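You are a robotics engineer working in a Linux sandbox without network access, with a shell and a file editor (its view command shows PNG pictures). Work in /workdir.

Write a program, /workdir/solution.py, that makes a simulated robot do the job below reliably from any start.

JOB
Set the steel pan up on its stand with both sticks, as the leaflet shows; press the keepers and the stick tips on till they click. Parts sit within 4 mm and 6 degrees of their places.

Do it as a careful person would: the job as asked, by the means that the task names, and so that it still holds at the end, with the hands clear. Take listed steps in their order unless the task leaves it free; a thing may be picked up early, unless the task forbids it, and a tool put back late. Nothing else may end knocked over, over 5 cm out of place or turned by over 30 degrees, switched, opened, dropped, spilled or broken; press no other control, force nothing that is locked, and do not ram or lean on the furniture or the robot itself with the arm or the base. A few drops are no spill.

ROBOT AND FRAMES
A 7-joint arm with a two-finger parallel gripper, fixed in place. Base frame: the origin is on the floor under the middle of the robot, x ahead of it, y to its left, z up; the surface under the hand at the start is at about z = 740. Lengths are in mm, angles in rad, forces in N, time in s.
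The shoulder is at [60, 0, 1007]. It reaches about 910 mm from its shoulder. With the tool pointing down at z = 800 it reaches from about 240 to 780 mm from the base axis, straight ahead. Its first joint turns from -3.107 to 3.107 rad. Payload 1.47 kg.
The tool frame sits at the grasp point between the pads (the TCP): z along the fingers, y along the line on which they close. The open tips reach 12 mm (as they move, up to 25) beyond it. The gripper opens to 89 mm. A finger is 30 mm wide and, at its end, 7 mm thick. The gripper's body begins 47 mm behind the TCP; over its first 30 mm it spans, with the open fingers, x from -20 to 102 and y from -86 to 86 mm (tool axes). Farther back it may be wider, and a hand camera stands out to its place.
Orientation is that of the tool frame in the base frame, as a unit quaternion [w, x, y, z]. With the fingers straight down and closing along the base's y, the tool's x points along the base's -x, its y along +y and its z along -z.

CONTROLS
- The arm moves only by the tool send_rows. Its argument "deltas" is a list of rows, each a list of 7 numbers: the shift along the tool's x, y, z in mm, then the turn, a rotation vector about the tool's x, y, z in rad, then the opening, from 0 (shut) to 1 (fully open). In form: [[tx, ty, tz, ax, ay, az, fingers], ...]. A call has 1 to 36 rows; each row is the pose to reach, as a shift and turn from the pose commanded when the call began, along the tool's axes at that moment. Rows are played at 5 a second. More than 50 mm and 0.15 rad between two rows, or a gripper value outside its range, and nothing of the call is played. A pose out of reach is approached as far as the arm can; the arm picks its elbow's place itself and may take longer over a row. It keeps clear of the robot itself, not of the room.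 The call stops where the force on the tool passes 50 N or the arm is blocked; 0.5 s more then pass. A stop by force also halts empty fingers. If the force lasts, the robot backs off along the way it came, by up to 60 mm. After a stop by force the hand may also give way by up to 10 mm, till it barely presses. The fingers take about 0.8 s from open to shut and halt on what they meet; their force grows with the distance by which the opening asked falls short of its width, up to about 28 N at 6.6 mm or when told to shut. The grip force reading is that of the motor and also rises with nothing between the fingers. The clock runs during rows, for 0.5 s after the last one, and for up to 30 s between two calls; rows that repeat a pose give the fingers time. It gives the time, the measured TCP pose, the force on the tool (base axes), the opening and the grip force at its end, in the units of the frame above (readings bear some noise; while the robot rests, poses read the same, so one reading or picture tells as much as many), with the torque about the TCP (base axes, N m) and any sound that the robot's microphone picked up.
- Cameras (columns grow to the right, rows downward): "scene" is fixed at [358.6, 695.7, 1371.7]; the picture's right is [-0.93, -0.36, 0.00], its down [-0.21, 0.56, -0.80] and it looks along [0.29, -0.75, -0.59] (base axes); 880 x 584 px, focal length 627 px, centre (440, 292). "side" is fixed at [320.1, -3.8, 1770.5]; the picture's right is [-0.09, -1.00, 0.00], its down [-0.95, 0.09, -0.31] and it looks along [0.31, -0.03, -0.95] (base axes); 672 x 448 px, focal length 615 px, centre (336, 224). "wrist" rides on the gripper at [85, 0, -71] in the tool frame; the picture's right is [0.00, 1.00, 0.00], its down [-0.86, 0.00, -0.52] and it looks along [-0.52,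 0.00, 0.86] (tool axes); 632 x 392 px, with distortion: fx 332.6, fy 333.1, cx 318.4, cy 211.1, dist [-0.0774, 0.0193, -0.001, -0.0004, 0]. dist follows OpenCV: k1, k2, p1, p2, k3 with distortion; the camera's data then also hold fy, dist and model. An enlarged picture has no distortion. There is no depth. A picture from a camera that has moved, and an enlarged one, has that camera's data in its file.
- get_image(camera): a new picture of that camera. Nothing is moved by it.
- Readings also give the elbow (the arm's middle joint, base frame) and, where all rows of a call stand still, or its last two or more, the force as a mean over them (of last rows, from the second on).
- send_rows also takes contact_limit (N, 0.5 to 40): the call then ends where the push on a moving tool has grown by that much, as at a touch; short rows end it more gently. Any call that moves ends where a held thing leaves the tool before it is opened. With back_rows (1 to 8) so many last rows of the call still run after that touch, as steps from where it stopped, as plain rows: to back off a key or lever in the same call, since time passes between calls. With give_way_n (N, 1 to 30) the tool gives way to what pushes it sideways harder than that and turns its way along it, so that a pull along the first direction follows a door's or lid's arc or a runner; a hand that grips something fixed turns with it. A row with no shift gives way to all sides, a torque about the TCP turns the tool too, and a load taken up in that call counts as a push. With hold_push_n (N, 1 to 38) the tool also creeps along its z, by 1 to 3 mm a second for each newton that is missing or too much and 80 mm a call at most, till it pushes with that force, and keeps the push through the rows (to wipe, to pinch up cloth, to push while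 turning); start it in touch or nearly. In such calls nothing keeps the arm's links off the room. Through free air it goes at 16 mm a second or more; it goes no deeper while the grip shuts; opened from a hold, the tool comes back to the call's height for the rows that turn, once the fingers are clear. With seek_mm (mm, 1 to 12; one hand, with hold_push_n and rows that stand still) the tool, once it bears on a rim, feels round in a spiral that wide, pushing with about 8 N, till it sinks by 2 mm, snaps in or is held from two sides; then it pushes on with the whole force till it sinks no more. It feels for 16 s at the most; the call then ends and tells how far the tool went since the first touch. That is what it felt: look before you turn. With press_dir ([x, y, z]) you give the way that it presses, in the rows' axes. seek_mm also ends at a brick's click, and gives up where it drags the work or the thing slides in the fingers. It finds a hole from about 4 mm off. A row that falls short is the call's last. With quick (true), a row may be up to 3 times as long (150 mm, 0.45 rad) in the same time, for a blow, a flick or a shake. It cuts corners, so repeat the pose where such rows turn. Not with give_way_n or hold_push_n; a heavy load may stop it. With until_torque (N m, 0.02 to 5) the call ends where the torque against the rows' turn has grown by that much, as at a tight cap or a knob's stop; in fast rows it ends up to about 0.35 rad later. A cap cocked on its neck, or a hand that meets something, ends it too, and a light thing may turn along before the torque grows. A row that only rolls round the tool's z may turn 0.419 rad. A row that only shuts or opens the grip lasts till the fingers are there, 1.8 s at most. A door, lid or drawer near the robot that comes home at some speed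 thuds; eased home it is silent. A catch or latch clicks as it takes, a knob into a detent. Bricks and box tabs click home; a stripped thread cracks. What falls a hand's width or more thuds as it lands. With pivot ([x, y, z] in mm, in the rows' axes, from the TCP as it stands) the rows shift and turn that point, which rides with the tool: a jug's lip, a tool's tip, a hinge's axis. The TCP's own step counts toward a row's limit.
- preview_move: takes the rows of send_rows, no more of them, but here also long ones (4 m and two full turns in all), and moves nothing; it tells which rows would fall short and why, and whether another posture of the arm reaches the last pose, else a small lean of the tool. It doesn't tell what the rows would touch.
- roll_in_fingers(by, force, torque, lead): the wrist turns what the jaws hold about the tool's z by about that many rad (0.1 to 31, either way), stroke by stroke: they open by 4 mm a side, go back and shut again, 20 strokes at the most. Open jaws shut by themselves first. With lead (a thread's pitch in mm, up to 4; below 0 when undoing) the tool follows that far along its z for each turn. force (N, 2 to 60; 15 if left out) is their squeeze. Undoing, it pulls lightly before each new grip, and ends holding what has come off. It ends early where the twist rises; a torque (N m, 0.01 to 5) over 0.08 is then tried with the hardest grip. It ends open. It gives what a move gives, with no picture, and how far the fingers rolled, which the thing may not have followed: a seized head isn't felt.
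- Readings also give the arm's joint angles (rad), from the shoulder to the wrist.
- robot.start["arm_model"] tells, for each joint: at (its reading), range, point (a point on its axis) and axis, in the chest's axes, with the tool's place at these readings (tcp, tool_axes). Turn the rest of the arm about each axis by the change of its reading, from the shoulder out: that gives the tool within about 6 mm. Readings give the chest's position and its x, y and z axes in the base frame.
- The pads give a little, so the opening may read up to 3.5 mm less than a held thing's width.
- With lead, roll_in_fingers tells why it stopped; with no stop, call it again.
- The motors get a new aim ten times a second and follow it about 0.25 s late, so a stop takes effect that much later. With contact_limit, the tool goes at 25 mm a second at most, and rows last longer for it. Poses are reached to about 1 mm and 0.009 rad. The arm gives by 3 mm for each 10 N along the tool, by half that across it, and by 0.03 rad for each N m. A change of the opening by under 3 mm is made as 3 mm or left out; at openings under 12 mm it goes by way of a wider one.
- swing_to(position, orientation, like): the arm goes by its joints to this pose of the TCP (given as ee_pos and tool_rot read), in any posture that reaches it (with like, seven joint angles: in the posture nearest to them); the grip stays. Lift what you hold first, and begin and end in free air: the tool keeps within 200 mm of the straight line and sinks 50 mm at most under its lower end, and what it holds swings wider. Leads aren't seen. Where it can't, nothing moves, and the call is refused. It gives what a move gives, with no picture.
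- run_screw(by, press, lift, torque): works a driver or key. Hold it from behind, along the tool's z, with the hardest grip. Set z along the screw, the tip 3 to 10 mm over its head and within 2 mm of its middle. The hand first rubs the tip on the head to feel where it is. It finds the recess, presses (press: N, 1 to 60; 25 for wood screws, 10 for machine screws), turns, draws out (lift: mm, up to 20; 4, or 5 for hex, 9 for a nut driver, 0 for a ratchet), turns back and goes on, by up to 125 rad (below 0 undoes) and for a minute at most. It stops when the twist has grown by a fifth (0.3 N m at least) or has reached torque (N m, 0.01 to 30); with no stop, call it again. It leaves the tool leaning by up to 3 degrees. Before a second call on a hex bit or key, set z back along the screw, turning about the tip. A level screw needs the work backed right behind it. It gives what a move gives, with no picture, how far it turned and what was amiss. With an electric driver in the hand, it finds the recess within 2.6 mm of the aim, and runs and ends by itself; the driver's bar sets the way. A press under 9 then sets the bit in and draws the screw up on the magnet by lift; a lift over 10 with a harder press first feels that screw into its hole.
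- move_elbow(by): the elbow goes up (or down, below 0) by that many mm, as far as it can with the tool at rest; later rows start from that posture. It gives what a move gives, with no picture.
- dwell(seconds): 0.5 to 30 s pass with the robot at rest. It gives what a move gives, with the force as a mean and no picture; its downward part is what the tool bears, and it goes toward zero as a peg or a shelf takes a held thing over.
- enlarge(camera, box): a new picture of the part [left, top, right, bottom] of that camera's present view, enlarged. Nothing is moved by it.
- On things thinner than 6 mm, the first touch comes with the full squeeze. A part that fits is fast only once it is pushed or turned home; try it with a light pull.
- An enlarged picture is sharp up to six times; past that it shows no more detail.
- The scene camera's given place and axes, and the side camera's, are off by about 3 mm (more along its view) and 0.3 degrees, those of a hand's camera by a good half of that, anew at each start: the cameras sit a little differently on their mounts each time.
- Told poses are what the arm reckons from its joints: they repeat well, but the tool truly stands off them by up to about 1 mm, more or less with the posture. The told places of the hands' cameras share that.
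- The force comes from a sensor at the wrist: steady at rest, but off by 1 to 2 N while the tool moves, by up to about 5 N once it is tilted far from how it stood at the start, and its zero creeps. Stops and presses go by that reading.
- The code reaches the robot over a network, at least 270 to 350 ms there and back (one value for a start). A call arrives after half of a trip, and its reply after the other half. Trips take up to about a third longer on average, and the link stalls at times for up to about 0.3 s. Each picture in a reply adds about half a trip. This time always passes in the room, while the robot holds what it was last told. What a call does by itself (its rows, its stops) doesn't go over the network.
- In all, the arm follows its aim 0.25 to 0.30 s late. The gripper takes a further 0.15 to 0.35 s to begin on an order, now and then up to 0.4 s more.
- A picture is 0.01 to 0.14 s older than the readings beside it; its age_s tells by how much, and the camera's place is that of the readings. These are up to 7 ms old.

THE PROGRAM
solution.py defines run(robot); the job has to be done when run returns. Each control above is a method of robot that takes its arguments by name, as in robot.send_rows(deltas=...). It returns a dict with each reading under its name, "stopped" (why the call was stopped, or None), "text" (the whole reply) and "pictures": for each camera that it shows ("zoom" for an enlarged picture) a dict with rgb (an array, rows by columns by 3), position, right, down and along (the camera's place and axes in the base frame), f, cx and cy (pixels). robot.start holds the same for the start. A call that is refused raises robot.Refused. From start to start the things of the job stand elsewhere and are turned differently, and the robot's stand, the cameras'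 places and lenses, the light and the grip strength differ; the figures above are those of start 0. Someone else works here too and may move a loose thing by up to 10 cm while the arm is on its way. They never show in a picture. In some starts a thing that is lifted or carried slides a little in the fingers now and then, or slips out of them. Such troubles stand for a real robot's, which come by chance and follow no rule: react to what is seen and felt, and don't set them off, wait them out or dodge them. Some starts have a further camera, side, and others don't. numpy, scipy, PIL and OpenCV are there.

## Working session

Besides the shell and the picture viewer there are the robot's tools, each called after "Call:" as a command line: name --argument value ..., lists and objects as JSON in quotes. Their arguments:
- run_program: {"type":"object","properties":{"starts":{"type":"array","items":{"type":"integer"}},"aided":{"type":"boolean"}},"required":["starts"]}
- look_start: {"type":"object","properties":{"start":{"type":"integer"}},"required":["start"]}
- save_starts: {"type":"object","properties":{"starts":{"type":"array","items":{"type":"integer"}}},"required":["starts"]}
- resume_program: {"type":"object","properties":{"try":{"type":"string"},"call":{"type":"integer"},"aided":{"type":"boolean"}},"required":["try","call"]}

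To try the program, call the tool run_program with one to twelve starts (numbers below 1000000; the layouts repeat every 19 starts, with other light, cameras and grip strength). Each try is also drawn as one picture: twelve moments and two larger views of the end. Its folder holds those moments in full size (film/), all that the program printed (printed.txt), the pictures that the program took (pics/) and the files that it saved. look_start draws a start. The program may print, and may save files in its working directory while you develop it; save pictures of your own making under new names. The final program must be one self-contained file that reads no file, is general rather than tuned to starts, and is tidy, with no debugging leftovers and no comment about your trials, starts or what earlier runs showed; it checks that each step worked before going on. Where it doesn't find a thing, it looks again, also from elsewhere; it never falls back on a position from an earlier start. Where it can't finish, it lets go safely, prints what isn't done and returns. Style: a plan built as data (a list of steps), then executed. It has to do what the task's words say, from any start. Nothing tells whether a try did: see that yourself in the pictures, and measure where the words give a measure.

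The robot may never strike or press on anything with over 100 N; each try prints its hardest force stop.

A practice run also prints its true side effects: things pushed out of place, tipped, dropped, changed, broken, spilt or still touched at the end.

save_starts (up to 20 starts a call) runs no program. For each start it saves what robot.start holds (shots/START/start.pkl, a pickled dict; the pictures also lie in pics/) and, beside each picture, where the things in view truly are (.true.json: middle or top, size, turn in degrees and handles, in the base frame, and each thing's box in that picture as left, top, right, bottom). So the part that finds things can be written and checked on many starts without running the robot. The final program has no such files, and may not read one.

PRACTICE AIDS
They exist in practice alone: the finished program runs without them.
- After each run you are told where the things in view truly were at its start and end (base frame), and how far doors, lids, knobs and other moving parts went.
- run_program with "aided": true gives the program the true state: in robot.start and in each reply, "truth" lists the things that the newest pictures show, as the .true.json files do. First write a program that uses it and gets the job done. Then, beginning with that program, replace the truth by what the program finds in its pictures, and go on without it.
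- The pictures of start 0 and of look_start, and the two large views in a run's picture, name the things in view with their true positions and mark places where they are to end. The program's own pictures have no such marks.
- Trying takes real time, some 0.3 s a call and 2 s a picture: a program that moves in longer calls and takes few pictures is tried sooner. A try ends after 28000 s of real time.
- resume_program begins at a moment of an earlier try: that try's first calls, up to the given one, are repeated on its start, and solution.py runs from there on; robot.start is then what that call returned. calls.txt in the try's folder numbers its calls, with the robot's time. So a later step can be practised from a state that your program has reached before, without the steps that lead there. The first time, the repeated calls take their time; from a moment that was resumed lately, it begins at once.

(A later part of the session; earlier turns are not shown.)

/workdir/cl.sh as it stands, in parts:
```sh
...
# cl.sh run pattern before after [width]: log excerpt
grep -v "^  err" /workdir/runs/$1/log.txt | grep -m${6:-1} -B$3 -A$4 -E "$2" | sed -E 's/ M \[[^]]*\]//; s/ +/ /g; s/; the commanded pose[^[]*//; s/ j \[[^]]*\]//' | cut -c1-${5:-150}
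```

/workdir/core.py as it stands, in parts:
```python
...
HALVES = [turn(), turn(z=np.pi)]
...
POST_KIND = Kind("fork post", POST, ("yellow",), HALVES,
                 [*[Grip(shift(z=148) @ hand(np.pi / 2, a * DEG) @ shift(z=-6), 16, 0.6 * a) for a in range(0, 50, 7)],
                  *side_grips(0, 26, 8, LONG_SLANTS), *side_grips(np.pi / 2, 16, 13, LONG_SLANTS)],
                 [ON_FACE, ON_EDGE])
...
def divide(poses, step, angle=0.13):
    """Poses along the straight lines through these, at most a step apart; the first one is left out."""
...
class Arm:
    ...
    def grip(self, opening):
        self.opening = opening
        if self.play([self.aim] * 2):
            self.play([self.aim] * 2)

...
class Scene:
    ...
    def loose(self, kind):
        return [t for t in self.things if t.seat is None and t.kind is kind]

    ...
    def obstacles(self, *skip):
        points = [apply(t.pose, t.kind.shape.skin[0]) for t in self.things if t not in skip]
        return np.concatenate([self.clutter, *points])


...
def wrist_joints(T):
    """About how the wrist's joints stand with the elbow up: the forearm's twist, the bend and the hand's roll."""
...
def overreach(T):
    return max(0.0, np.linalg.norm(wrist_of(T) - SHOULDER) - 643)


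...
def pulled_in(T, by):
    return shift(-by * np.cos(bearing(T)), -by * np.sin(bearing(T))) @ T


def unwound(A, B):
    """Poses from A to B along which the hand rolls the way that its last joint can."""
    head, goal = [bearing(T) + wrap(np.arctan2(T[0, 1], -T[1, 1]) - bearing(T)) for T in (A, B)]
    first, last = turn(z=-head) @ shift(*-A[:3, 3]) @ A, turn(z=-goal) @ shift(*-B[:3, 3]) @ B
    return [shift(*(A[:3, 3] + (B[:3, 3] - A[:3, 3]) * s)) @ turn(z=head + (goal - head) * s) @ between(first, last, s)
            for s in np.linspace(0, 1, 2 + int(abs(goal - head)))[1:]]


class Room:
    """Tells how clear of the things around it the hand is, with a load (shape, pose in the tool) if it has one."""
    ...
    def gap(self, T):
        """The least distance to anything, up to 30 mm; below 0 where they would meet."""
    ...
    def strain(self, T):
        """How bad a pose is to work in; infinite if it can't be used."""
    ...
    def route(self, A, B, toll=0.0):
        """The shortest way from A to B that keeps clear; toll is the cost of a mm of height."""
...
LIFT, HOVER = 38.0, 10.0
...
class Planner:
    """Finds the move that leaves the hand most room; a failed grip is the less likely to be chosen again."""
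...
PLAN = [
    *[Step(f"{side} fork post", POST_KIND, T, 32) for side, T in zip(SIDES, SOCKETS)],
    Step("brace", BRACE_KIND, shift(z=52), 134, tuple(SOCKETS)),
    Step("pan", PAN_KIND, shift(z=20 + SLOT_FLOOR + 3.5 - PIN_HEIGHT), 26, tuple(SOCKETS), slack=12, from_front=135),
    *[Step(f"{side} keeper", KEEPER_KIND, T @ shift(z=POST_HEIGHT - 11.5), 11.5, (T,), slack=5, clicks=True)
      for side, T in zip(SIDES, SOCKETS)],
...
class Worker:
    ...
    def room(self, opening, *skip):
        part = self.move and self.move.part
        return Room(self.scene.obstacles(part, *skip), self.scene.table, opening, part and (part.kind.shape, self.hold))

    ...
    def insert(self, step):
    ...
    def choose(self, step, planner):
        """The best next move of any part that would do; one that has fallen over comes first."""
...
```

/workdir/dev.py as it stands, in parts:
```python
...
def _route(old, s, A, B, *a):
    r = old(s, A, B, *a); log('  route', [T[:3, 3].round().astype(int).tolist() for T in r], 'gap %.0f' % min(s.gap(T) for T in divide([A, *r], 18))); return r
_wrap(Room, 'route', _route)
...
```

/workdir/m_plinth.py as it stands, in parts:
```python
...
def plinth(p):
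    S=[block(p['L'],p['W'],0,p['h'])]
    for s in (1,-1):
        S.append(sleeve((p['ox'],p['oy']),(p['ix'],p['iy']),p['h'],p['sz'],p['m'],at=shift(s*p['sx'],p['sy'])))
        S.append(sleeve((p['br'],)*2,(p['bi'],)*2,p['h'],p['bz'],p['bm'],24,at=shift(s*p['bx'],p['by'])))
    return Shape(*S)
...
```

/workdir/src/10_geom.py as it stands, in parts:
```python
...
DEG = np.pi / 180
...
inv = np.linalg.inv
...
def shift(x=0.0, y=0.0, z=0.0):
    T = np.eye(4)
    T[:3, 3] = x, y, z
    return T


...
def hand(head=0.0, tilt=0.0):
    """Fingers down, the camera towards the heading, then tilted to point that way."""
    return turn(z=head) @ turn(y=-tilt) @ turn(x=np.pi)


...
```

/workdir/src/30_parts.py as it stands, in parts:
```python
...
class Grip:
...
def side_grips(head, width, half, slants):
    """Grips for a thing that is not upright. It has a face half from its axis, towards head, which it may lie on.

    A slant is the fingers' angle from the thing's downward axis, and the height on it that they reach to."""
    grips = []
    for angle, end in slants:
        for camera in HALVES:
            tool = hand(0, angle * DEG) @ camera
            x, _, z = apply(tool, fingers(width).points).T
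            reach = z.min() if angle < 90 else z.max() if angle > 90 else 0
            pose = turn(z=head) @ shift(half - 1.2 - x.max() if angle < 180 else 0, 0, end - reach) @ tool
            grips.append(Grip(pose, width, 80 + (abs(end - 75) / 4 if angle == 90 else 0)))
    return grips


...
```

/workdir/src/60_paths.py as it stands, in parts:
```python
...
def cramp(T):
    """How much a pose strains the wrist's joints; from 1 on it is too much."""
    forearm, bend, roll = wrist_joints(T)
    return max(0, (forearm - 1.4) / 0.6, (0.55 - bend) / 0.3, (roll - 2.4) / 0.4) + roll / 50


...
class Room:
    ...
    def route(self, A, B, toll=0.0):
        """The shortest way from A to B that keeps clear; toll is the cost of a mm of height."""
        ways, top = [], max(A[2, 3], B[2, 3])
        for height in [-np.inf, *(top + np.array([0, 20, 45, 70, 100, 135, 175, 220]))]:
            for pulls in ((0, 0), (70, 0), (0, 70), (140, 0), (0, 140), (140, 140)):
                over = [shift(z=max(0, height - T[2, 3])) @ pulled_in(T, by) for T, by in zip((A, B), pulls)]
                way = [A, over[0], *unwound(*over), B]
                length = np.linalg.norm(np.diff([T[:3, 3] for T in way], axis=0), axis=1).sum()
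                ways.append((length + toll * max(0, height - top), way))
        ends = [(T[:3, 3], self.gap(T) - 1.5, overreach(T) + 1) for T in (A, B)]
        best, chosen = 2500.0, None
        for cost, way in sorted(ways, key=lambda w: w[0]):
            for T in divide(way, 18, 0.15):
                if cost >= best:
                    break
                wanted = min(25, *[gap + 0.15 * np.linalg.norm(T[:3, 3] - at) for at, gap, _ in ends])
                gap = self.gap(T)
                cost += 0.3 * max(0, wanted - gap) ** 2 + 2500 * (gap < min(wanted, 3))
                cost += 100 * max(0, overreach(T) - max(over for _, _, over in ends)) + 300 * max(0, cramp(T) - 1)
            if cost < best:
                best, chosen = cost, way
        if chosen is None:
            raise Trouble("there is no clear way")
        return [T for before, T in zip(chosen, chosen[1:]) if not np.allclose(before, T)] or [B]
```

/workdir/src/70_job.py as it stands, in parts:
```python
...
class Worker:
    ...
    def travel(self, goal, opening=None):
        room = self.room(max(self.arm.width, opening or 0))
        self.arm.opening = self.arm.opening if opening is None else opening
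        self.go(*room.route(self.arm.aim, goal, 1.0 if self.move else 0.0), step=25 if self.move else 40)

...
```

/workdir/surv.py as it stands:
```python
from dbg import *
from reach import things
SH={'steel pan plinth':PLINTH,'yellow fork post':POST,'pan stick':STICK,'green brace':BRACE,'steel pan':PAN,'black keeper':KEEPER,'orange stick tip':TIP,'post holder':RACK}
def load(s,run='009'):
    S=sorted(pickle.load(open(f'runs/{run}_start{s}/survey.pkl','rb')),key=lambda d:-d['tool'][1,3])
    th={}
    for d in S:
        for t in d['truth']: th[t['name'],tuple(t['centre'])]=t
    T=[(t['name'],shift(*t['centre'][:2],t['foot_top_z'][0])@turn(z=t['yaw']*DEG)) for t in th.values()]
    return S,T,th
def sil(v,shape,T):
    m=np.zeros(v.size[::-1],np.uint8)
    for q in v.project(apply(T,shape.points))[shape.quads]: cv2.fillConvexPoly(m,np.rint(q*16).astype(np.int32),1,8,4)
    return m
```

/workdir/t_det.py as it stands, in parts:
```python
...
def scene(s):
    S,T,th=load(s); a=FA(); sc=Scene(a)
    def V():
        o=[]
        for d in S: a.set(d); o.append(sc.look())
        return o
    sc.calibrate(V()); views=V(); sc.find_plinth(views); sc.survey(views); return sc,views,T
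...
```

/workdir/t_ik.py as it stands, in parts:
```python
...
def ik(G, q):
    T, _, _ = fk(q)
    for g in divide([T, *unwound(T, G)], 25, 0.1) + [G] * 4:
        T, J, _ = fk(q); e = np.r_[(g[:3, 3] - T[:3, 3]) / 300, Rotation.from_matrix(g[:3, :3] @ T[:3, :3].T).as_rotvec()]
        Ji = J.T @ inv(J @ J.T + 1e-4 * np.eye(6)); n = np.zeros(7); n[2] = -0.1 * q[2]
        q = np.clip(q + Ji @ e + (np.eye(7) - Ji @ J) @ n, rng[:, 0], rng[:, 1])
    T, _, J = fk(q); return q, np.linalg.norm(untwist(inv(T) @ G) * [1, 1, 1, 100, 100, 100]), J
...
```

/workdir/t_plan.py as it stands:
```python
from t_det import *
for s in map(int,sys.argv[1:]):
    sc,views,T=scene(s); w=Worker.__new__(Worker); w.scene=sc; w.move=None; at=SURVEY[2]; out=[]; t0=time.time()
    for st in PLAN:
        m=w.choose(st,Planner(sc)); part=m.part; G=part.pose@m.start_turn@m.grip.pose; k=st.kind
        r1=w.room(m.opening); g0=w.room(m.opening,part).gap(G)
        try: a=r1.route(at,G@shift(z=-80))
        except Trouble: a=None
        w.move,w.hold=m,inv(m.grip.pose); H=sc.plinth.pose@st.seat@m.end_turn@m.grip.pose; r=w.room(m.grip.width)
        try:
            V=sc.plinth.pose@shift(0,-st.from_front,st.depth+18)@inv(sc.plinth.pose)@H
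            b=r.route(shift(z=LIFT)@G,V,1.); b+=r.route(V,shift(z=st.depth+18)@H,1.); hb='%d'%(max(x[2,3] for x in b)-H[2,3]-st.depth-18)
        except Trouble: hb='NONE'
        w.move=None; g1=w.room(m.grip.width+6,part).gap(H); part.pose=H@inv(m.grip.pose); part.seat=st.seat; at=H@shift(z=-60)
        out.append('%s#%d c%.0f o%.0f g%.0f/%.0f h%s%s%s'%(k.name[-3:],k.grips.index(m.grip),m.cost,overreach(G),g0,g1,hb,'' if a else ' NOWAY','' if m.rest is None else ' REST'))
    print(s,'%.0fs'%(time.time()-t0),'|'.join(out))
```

```bash
cd /workdir && cat > /tmp/q.py <<'EOF'
import sys; sys.path.insert(0,'/workdir')
from t_det import *
np.set_printoptions(precision=2, suppress=True, linewidth=200)
sc,views,T=scene(26); print([t.kind.name for t in sc.things])
sc,views,T=scene(23)
for part in sc.loose(POST_KIND):
    r=Room(sc.obstacles(part),sc.table,34)
    for g in POST_KIND.grips[:9]:
        for H in HALVES:
            G=part.pose@H@g.pose
            if np.isfinite(r.strain(G)): print(G[:3,3].round(), POST_KIND.grips.index(g), np.round(wrist_joints(G),2), 'over %.1f %.1f'%(overreach(G),overreach(shift(z=38)@G)), 'gap %.0f'%r.gap(G), 'strain %.0f %.0f'%(r.strain(G), r.strain(shift(z=38)@G)))
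from t_ik import ik
for r in (500,700):
  for head,tilt in ((0,0),(90,55),(90,-35),(45,55),(0,20),(160,0),(-120,-35)):
    G=shift(r,0,770)@hand(head*DEG,tilt*DEG); q,e,J=ik(G,np.array([0,.2,0,1.3,0,1.1,0.])); print(r,head,tilt,q[4:].round(2),np.round(wrist_joints(G),2),round(e))
EOF
python3 /tmp/q.py
```

```text
['plinth', 'rack', 'fork post', 'fork post', 'stick', 'stick', 'pan', 'brace', 'keeper', 'keeper', 'stick tip']
[773. 337. 905.] 4 [0.39 1.   0.91] over 0.0 0.7 gap 10 strain 5 18
[772. 337. 905.] 5 [0.56 0.83 1.07] over 0.0 0.0 gap 10 strain 6 2
[771. 337. 904.] 6 [0.77 0.73 1.25] over 0.0 0.0 gap 9 strain 7 2
[771. 337. 904.] 7 [0.99 0.68 1.44] over 0.0 0.0 gap 10 strain 7 3
[771. 317. 899.] 8 [0.61 1.05 1.29] over 0.0 0.0 gap 2 strain 31 3
[760. 279. 906.] 2 [0.15 1.25 0.67] over 1.1 9.6 gap 11 strain 33 inf
[759. 279. 906.] 3 [0.27 0.99 0.77] over 0.0 0.0 gap 11 strain 4 2
[758. 279. 905.] 4 [0.41 0.81 0.9 ] over 0.0 0.0 gap 11 strain 5 2
[758. 279. 905.] 5 [0.6  0.68 1.06] over 0.0 0.0 gap 10 strain 5 3
[757. 279. 905.] 6 [0.83 0.59 1.26] over 0.0 0.0 gap 10 strain 6 3
[757. 279. 904.] 7 [1.07 0.56 1.47] over 0.0 0.0 gap 11 strain 6 3
[757. 259. 899.] 8 [0.65 1.02 1.43] over 0.0 0.0 gap 27 strain 3 3
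500 0 0 [-0.    0.52 -0.  ] [0.   0.52 0.  ] 0
500 90 55 [ 0.97  1.24 -2.65] [0.95 1.22 2.62] 0
500 90 -35 [-0.81  0.89 -0.7 ] [0.8  0.89 0.73] 0
500 45 55 [ 1.83  0.89 -2.75] [1.75 0.84 2.7 ] 0
500 0 20 [ 0.   -0.06 -0.  ] [0.   0.29 0.  ] 0
500 160 0 [-0.04  0.52 -2.76] [0.   0.52 2.79] 0
500 -120 -35 [1.24 0.6  0.81] [1.19 0.61 0.89] 0
700 0 0 [-0.    0.89  0.  ] [0.   0.89 0.  ] 0
700 90 55 [ 0.81  1.37 -2.22] [0.92 1.42 2.24] 0
700 90 -35 [-0.63  1.13 -1.04] [0.67 1.15 1.04] 0
700 45 55 [ 1.58  0.64 -2.39] [1.6  0.74 2.3 ] 0
700 0 20 [ 0.    0.28 -0.  ] [0.   0.28 0.  ] 0
700 160 0 [-0.12  0.9  -2.73] [0.   0.89 2.79] 0
700 -120 -35 [0.88 0.68 1.26] [0.92 0.72 1.27] 0
```

```bash
cd /workdir && python3 - <<'EOF'
def sub(path, old, new, count=1):
    s = open(path).read(); assert old in s, (path, old); open(path, 'w').write(s.replace(old, new, count))
R='src/60_paths.py'
sub(R, '(0.55 - bend) / 0.3', '(0.25 - bend) / 0.25')
sub(R, '(140, 0), (0, 140), (140, 140)):', '(140, 0), (0, 140), (140, 140), (210, 0), (210, 70)):')
sub('src/70_job.py', '1.0 if self.move else 0.0', '2.0 if self.move else 0.0')
sub('src/30_parts.py', 'Grip(pose, width, 80 + ', 'Grip(pose, width, 150 + ')
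sub('src/65_moves.py', '< 450:', '< 520:')
EOF
sed -i 's/,1\.)/,2.)/g' t_plan.py; bash build.sh; (timeout 500 python3 t_plan.py 20 21 22 23 24 > /tmp/a.txt 2>&1 & timeout 500 python3 t_plan.py 27 28 29 30 31 > /tmp/b.txt 2>&1; wait); cat /tmp/a.txt /tmp/b.txt | cut -c1-330
```

```text
20 8s ost#2 c16 o0 g11/30 h0|ost#3 c17 o0 g30/30 h0|ace#0 c17 o0 g28/11 h0|pan#0 c4 o0 g30/-0 h19|per#0 c19 o0 g22/6 h0|per#0 c18 o0 g30/6 h0|ick#1 c9 o0 g16/14 h99|ick#1 c7 o0 g30/14 h0|tip#0 c9 o0 g16/8 h0|tip#0 c8 o0 g30/8 h0
21 7s ost#2 c14 o0 g11/30 h0|ost#3 c16 o0 g30/30 h0|ace#0 c16 o0 g30/11 h0|pan#0 c4 o0 g30/-0 h99|per#0 c20 o0 g30/6 h0|per#0 c30 o0 g7/6 h0|ick#1 c9 o0 g13/14 h99|ick#1 c8 o0 g30/14 h0|tip#0 c10 o0 g13/8 h0|tip#0 c9 o0 g29/8 h0
22 8s ost#2 c15 o0 g11/30 h0|ost#4 c23 o0 g30/30 h0|ace#0 c16 o0 g30/11 h0|pan#0 c7 o0 g30/-0 h99|per#0 c18 o0 g23/6 h0|per#0 c17 o0 g30/6 h0|ick#1 c9 o0 g16/14 h99|ick#1 c9 o0 g30/14 h0|tip#0 c8 o0 g24/8 h0|tip#0 c10 o0 g30/8 h0
23 7s ost#3 c20 o0 g11/30 h0|ost#5 c29 o0 g30/30 h0|ace#0 c17 o0 g30/11 h0|pan#0 c5 o0 g30/-0 h0|per#0 c18 o0 g30/6 h0|per#0 c18 o0 g30/6 h0|ick#1 c8 o0 g16/14 h99|ick#1 c9 o0 g30/14 h0|tip#0 c8 o0 g17/8 h44|tip#0 c13 o0 g16/8 h0
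24 7s ost#1 c10 o0 g11/30 h0|ost#2 c11 o0 g30/30 h0|ace#0 c16 o0 g28/11 h0|pan#0 c5 o0 g30/-0 h0|per#0 c18 o0 g30/6 h0|per#0 c17 o0 g30/6 h0|ick#1 c10 o0 g13/14 h99|ick#1 c8 o0 g30/14 h0|tip#0 c14 o0 g13/8 h0|tip#0 c68 o0 g3/8 h0
27 8s ost#3 c20 o0 g11/30 h0|ost#4 c22 o0 g30/30 h0|ace#0 c16 o0 g29/11 h0|pan#0 c5 o0 g30/-0 h99|per#0 c20 o0 g30/6 h0|per#0 c20 o0 g30/6 h0|ick#1 c8 o0 g17/14 h0|ick#1 c8 o0 g30/14 h0|tip#0 c9 o0 g13/8 h44|tip#0 c14 o0 g12/8 h0
28 7s ost#1 c10 o0 g11/30 h0|ost#2 c12 o0 g30/30 h0|ace#0 c15 o0 g30/11 h0|pan#0 c6 o0 g30/-0 h0|per#0 c16 o0 g13/6 h0|per#0 c20 o0 g13/6 h0|ick#1 c11 o0 g13/14 h99|ick#1 c6 o0 g30/14 h0|tip#0 c10 o0 g30/8 h0|tip#0 c7 o0 g30/8 h0
29 7s ost#1 c8 o0 g11/30 h0|ost#2 c12 o0 g30/30 h0|ace#0 c16 o0 g30/11 h0|pan#0 c5 o0 g30/-0 h0|per#0 c17 o0 g16/6 h0|per#0 c19 o0 g30/6 h0|ick#1 c9 o0 g14/14 h0|ick#1 c8 o0 g30/14 h0|tip#0 c11 o0 g21/8 h0|tip#0 c8 o0 g30/8 h0
30 8s ost#2 c15 o0 g11/30 h0|ost#3 c16 o0 g30/30 h0|ace#0 c16 o0 g25/11 h0|pan#0 c6 o0 g30/-0 h0|per#0 c19 o0 g12/6 h0|per#0 c28 o0 g7/6 h0|ick#1 c9 o0 g13/14 h99|ick#1 c7 o0 g30/14 h0|tip#0 c9 o0 g23/8 h0|tip#0 c8 o0 g30/8 h0
31 8s ost#0 c4 o0 g12/30 h0|ost#1 c7 o0 g30/30 h0|ace#0 c17 o0 g24/11 h0|pan#0 c3 o0 g30/-0 h0|per#0 c15 o0 g24/6 h0|per#0 c20 o0 g21/6 h0|ick#1 c10 o0 g13/14 h99|ick#1 c8 o0 g30/14 h0|tip#0 c9 o0 g17/8 h0|tip#0 c9 o0 g30/8 h0
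```

```bash
cd /workdir && cat > /tmp/q.py <<'EOF'
import sys; sys.path.insert(0,'/workdir')
from t_det import *
np.set_printoptions(precision=1, suppress=True, linewidth=220)
for s,N in ((21,3),(22,3),(21,6)):
    sc,views,T=scene(s); w=Worker.__new__(Worker); w.scene=sc; w.move=None
    for st in PLAN[:N+1]:
        m=w.choose(st,Planner(sc)); part=m.part; G=part.pose@m.start_turn@m.grip.pose; H=sc.plinth.pose@st.seat@m.end_turn@m.grip.pose
        if st is PLAN[N]: break
        part.pose=H@inv(m.grip.pose); part.seat=st.seat
    w.move,w.hold=m,inv(m.grip.pose); r=w.room(m.grip.width)
    A=shift(z=LIFT)@G; B=sc.plinth.pose@shift(0,-st.from_front,st.depth+18)@inv(sc.plinth.pose)@H; print(A[:3,3],B[:3,3],[T[:3,3] for T in r.route(A,B,2.)])
    for pulls in ((140,0),(210,0),(210,70),(140,140),(210,210)):
        over=[shift(z=max(0,B[2,3]-T[2,3]))@pulled_in(T,by) for T,by in zip((A,B),pulls)]; way=[A,over[0],*unwound(*over),B]; P=divide(way,18,.15)
        print(pulls,'len %.0f'%np.linalg.norm(np.diff([T[:3,3] for T in way],axis=0),axis=1).sum(),[int(r.gap(T)) for T in P],'cramp %.1f'%max(map(cramp,P)))
EOF
python3 /tmp/q.py
```

```text
[ 531.3 -337.   869.9] [ 423.4 -140.1  953. ] [array([ 474.4, -296.3, 1053. ]), array([ 448.9, -218.2, 1053. ]), array([ 423.4, -140.1, 1053. ]), array([ 423.4, -140.1,  953. ])]
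(140, 0) len 278 [30, 30, 30, 30, 30, 30, 25, 14, 4, -4, -8, -11, -22, -26, -26, -4, 13, 25, 30, 30, 30] cramp 0.0
(210, 0) len 324 [30, 30, 30, 22, 21, 21, 13, 2, -7, 3, 13, 24, 30, 14, 11, -8, -14, 7, 23, 30, 30, 30, 30, 30] cramp 0.0
(210, 70) len 396 [30, 30, 30, 22, 21, 21, 13, 2, -7, 3, 13, 24, 30, 14, 20, 2, 11, 30, 30, 30, 30, 30, 30, 30, 30, 30, 30] cramp 0.0
(140, 140) len 510 [30, 30, 30, 30, 30, 30, 25, 14, 4, -4, 0, 3, 3, -4, 3, 30, 30, 30, 30, 30, 30, 30, 30, 30, 30, 30, 30, 30, 30, 30] cramp 0.0
(210, 210) len 637 [30, 30, 30, 22, 21, 21, 13, 2, -7, 3, 13, 24, 30, 18, 30, 30, 30, 30, 30, 30, 30, 30, 30, 30, 30, 30, 30, 30, 30, 30, 30, 30, 30, 30, 30, 30, 30] cramp 0.0
[ 583.1 -294.3  869.7] [418.  -96.  952.1] [array([ 461.1, -225.7, 1052.1]), array([ 439.5, -160.8, 1052.1]), array([ 418. ,  -96. , 1052.1]), array([418. , -96. , 952.1])]
(140, 0) len 299 [30, 30, 30, 30, 30, 30, 30, 30, 30, 30, 30, 13, -8, -26, -26, -26, -26, -26, -26, -16, 1, 15, 25, 30, 30] cramp 0.0
(210, 0) len 323 [30, 30, 30, 30, 29, 28, 30, 30, 30, 30, 30, 30, 30, 22, -2, -26, -26, -26, -26, -26, -26, -14, 2, 16, 25, 30, 30, 30] cramp 0.0
(210, 70) len 419 [30, 30, 30, 30, 29, 28, 30, 30, 30, 30, 30, 30, 30, 23, -3, -18, -11, -10, -15, -22, -5, 23, 30, 30, 30, 30, 30, 30, 30, 30, 30] cramp 0.0
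(140, 140) len 546 [30, 30, 30, 30, 30, 30, 30, 30, 30, 30, 30, 13, -13, -26, -22, -16, -18, -1, 30, 30, 30, 30, 30, 30, 30, 30, 30, 30, 30, 30, 30, 30] cramp 0.0
(210, 210) len 673 [30, 30, 30, 30, 29, 28, 30, 30, 30, 30, 30, 30, 30, 24, -3, 10, 18, 18, 30, 30, 30, 30, 30, 30, 30, 30, 30, 30, 30, 30, 30, 30, 30, 30, 30, 30, 30, 30, 30] cramp 0.0
[723.  159.3 914.7] [ 546.7 -183.3  931.9] [array([ 723. ,  159.3, 1031.9]), array([ 482.9, -154.5, 1031.9]), array([ 546.7, -183.3,  931.9])]
(140, 0) len 453 [30, 30, 30, 30, 30, 30, 26, 14, 1, -2, -2, -3, -1, -3, -1, -3, -1, -4, -2, -2, -3, -4, -2, -2, 4, 12, 12] cramp 0.0
(210, 0) len 505 [30, 30, 30, 30, 30, 30, 25, 10, 8, 7, 5, 7, -1, -1, 0, -3, -4, -3, -3, -3, -2, -2, -2, -2, -1, 0, 0, 5, 12, 12] cramp 0.0
(210, 70) len 547 [30, 30, 30, 30, 30, 30, 25, 10, 8, 7, 5, 7, 1, 5, 8, -3, -3, -1, -4, -4, -2, -3, -2, 7, 22, 30, 30, 30, 25, 18, 12] cramp 0.0
(140, 140) len 584 [30, 30, 30, 30, 30, 30, 26, 14, 3, -3, -4, -3, -2, -2, -2, -2, -3, -2, -4, 5, 18, 30, 30, 30, 30, 30, 30, 30, 30, 30, 25, 18, 12] cramp 0.0
(210, 210) len 684 [30, 30, 30, 30, 30, 30, 25, 10, 8, 7, 5, 7, 8, 20, 30, 29, 28, 30, 30, 30, 30, 30, 30, 30, 30, 30, 30, 30, 30, 30, 30, 30, 30, 30, 30, 30, 25, 18, 12] cramp 0.0
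```

```bash
cd /workdir && ls && wc -l src/*.py && cat build.sh && cat dev.py
```

```text
base.py
build.sh
cl.sh
core.py
dbg.py
dev.py
m_fing.py
m_pan.py
m_plinth.py
m_rest.py
mkresume.sh
mont.py
pics
reach.py
runs
shots
solution.py
src
src_v1
start0
summ.sh
surv.py
t_det.py
t_ik.py
t_plan.py
tiptest.py
tri.py
v
zoom.py
  214 src/10_geom.py
  120 src/20_fit.py
  138 src/30_parts.py
   76 src/40_arm.py
  224 src/50_scene.py
   87 src/55_strays.py
  114 src/60_paths.py
   80 src/65_moves.py
  369 src/70_job.py
 1422 total
cd /workdir; cat src/*.py > core.py
if [ "$1" = final ]; then cp core.py solution.py; else cat core.py dev.py $1 > solution.py; fi
(cd /tmp && python3 -c "import sys; sys.path.insert(0,'/workdir'); sys.dont_write_bytecode=True; import solution")


# ======== development hooks (not part of the final program)
import pickle, time, os
np.set_printoptions(precision=2, suppress=True, linewidth=220)
_L = open('log.txt', 'w')
def log(*a): print(*a, file=_L, flush=True)
_S = dict(n=0, calls=0, pic=None, w=None)
def _wrap(cls, name, fn):
    old = getattr(cls, name); setattr(cls, name, lambda *a, **k: fn(old, *a, **k))
def _note(old, s, r):
    old(s, r); o = r['stopped']
    known = ('time_s', 'ee_pos', 'tool_rot', 'contact_force', 'wrist_torque', 'gripper_width', 'grip_force', 'joint angles', 'elbow', 'chest', 'mean force', 'stopped in', 'joints allow')
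    extra = [l for l in r['text'].split('\n') if l and not l.startswith(known)]
    log('  mv %.0fs' % r['time_s'], r['ee_pos'], 'F', r['contact_force'], 'M', r['wrist_torque'], 'w', r['gripper_width'], r['grip_force'], 'j', s.joints[[0, 2, 4, 5, 6]].round(1), (o or '').replace("the force on the tool changed by as much as was asked; the commanded pose now lies on the row's line, as far along as the tool got", 'touch')[:200], extra or '')
    _S['t'] = r['time_s']
_wrap(Arm, 'note', _note)
def _look(old, s):
    v = old(s); _S['n'] += 1; v.n = _S['n']; return v
_wrap(Scene, 'look', _look)
def _overlay(view, things):
    im = np.clip(view.rgb[..., ::-1] * 1.3, 0, 255).astype(np.uint8)
    im = getattr(view, 'im', cv2.resize(im, None, fx=2, fy=2, interpolation=cv2.INTER_CUBIC)); view.im = im
    for shape, T, others in things:
        t = Trace(view, shape, T, 1, others)
        for p, a, w, pk, pl in zip(t.at, t.across, t.weight, t.peaks, t.places):
            d = np.array([-a[1], a[0]]) * w * 2.5; ok = (pk * (abs(pl) < 1.5)).max() > 0.3
            P = lambda q: tuple(int(v) for v in np.rint(((q + .5) * 2 - .5) * 16))
            cv2.line(im, P(p - d), P(p + d), (0, 255, 0) if ok else (255, 0, 255), 1, cv2.LINE_AA, 4)
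    cv2.putText(im, str(view.n), (8, 30), 0, 1, (255, 255, 255), 2)
    cv2.imwrite('o%03d.jpg' % view.n, im, [1, 80])
def _fit(old, s, thing, views, *a, **k):
    p, sup, merit = old(s, thing, views, *a, **k); d = untwist(inv(thing.pose) @ p); _S['fit'] = (d, sup); _S['col'] = -1
    if _S.get('ident'): _S['hyp'].append((p, sup, merit)); return p, sup, merit
    for v in views: _overlay(v, [(thing.kind.shape, inv(v.pose) @ p, [(o.kind.shape, inv(v.pose) @ o.pose) for o in s.things if o is not thing])])
    return p, sup, merit
_wrap(Scene, 'fit', _fit)
def _shows(old, *a, **k): _S['col'] = r = old(*a, **k); return r
_wrap(Scene, 'shows', _shows)
def _locate(old, s, thing, views, *a, **k):
    r = old(s, thing, views, *a, **k); d, sup = _S['fit']
    if len(views) < 3: log('  see', [v.n for v in views], thing.kind.name, 'OK' if r else 'NO', d[:3].round(1), (d[3:] / DEG).round(1), 'sup %.2f col %.2f' % (sup, _S['col']), 'at', thing.pose[:3, 3].round(1))
    return r
_wrap(Scene, 'locate', _locate)
def _say(name):
    def f(old, s, *a, **k):
        log(name.upper(), *[getattr(x, 'name', '') for x in a], 'cpu %.0f' % time.process_time())
        try: return old(s, *a, **k)
        except Trouble as t: log('  TROUBLE in', name, t); raise
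    return f
for _n in ('perform', 'pick', 'insert', 'recover', 'press', 'check', 'look_around', 'set_down', 'inspect'):
    if hasattr(Worker, _n): _wrap(Worker, _n, _say(_n))
def _tool(T): return '%s tilt %.0f cam %+.1f j %s over %.0f' % (T[:3, 3].round(), np.arccos(-T[2, 2].clip(-1, 1)) / DEG, T[2, 0], np.round(wrist_joints(T), 1), overreach(T))
def _choose(old, s, step, pl):
    m = old(s, step, pl); T = m.part.pose @ m.start_turn @ m.grip.pose
    E = (s.scene.plinth.pose @ step.seat if m.rest is None else m.rest) @ m.end_turn @ m.grip.pose
    log('  chose grip', step.kind.grips.index(m.grip), 'cost %.0f' % m.cost, _tool(T), '-> seat' if m.rest is None else '-> REST up %s' % m.rest[2, :3].round(), _tool(E)); return m
_wrap(Worker, 'choose', _choose)
def _route(old, s, A, B, *a):
    r = old(s, A, B, *a); log('  route', [T[:3, 3].round().astype(int).tolist() for T in r], 'gap %.0f' % min(s.gap(T) for T in divide([A, *r], 18))); return r
_wrap(Room, 'route', _route)

_KINDS = {k.name: k for k in (PLINTH_KIND, RACK_KIND, POST_KIND, BRACE_KIND, PAN_KIND, KEEPER_KIND, STICK_KIND, TIP_KIND)}
class _P(pickle.Pickler):
    def persistent_id(s, o):
        if isinstance(o, Kind): return o.name
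        if o is Thing: return 'Thing'
        if o is Move: return 'Move'
        if isinstance(o, Grip): return next((k.name, k.grips.index(o)) for k in _KINDS.values() if o in k.grips)
        if o is _S['w'].arm.robot: return 'robot'
def _dump(w, tag):
    _S['w'] = w; n = _S['calls']
    with open('state%03d.pkl' % n, 'wb') as f: _P(f).dump(dict(w.__dict__, arm=None, scene=None, _scene=dict(w.scene.__dict__, arm=None), _opening=w.arm.opening))
    log('STATE', n, tag)
def _load(robot, data):
    import io
    class U(pickle.Unpickler):
        def persistent_load(s, k): return robot if k == 'robot' else _KINDS[k[0]].grips[k[1]] if isinstance(k, tuple) else _KINDS.get(k) or globals()[k]
        def find_class(s, m, n): return globals()[n] if n in ('Thing', 'Move') else super().find_class(m, n)
    d = U(io.BytesIO(data)).load(); w = Worker(robot)
    w.scene.__dict__.update(d.pop('_scene'), arm=w.arm); w.arm.opening = d.pop('_opening'); w.__dict__.update(d, arm=w.arm, scene=w.scene)
    return w
class _Count:
    def __init__(s, r): s.r = r
    def __getattr__(s, n):
        a = getattr(s.r, n)
        if n in ('start', 'Refused') or not callable(a): return a
        def f(*x, **k): _S['calls'] += 1; return a(*x, **k)
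        return f
_wrap(Arm, '__init__', lambda old, s, r: old(s, _Count(r)))
def _dumper(name):
    def f(old, s, *a, **k):
        try: _dump(s, name)
        except Exception as e: log('no dump', e)
        return old(s, *a, **k)
    return f
for _n in ('perform', 'insert', 'recover'):
    if hasattr(Worker, _n): _wrap(Worker, _n, _dumper(_n))

def _play(old, s, poses, **k):
    r = old(s, poses, **k)
    if not r: log('  err', untwist(inv(shift(*poses[-1][:3, 3])) @ s.pose @ inv(shift(*-poses[-1][:3, 3]) @ poses[-1]))[:3].round(1), (untwist(inv(poses[-1]) @ s.pose)[3:] / DEG).round(2))
    return r
_wrap(Arm, 'play', _play)
def _lower(old, s, *a):
    r = old(s, *a); log('  SHORT %.1f' % r); return r
_wrap(Worker, 'lower', _lower)
def _push(old, s, home):
    r = old(s, home); log('  PUSHED', r, '%.1f' % (s.arm.pose - home)[2, 3]); return r
_wrap(Worker, 'push_on', _push)
def _pack(scene, views): return dict(things=[(t.kind.name, t.pose, t.seat) for t in scene.things], table=scene.table, ground=np.packbits(scene.ground),
    views=[dict(v.__dict__, rgb=cv2.imencode('.png', v.rgb.astype(np.uint8))[1], covers=None, im=None, labels=None) for v in views])
_identify, _patches = identify, patches
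def identify(scene, kind, centre, views):
    pickle.dump(dict(_pack(scene, views), kind=kind.name, centre=centre), open('ident%03d.pkl' % views[0].n, 'wb'))
    _S['ident'], _S['hyp'] = True, []; t0 = time.process_time()
    t = _identify(scene, kind, centre, views); _S['ident'] = False
    log('  IDENT', [v.n for v in views], kind.name, 'near', centre.round(), '->', t and (t.middle.round(1), 'up', t.pose[2, :3].round(2), 'z axis', t.pose[:3, 2].round(2)), '%.1fs' % (time.process_time() - t0),
        ' '.join('%.2f/%.0f' % h[1:] for h in _S['hyp'][1::2]))
    if t:
        for v in views: _overlay(v, [(kind.shape, inv(v.pose) @ t.pose, [(o.kind.shape, inv(v.pose) @ o.pose) for o in scene.things])])
    return t
def patches(scene, kind, views):
    pickle.dump(dict(_pack(scene, views), kind=kind.name), open('patch%03d_%s.pkl' % (views[-1].n, kind.name[-3:]), 'wb'))
    r = list(_patches(scene, kind, views)); log('  PATCHES', kind.name, [c.round().tolist() for c in r]); return r
def _sits(old, s, step, part):
    r = old(s, step, part); m = untwist(inv(s.scene.seated(part, step.seat)) @ part.pose)
    if np.linalg.norm(m[:3]) < 30: log('  SITS', step.name, r, m[:3].round(1), (m[3:] / DEG).round(1))
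    return r
_wrap(Worker, 'sits', _sits)
```

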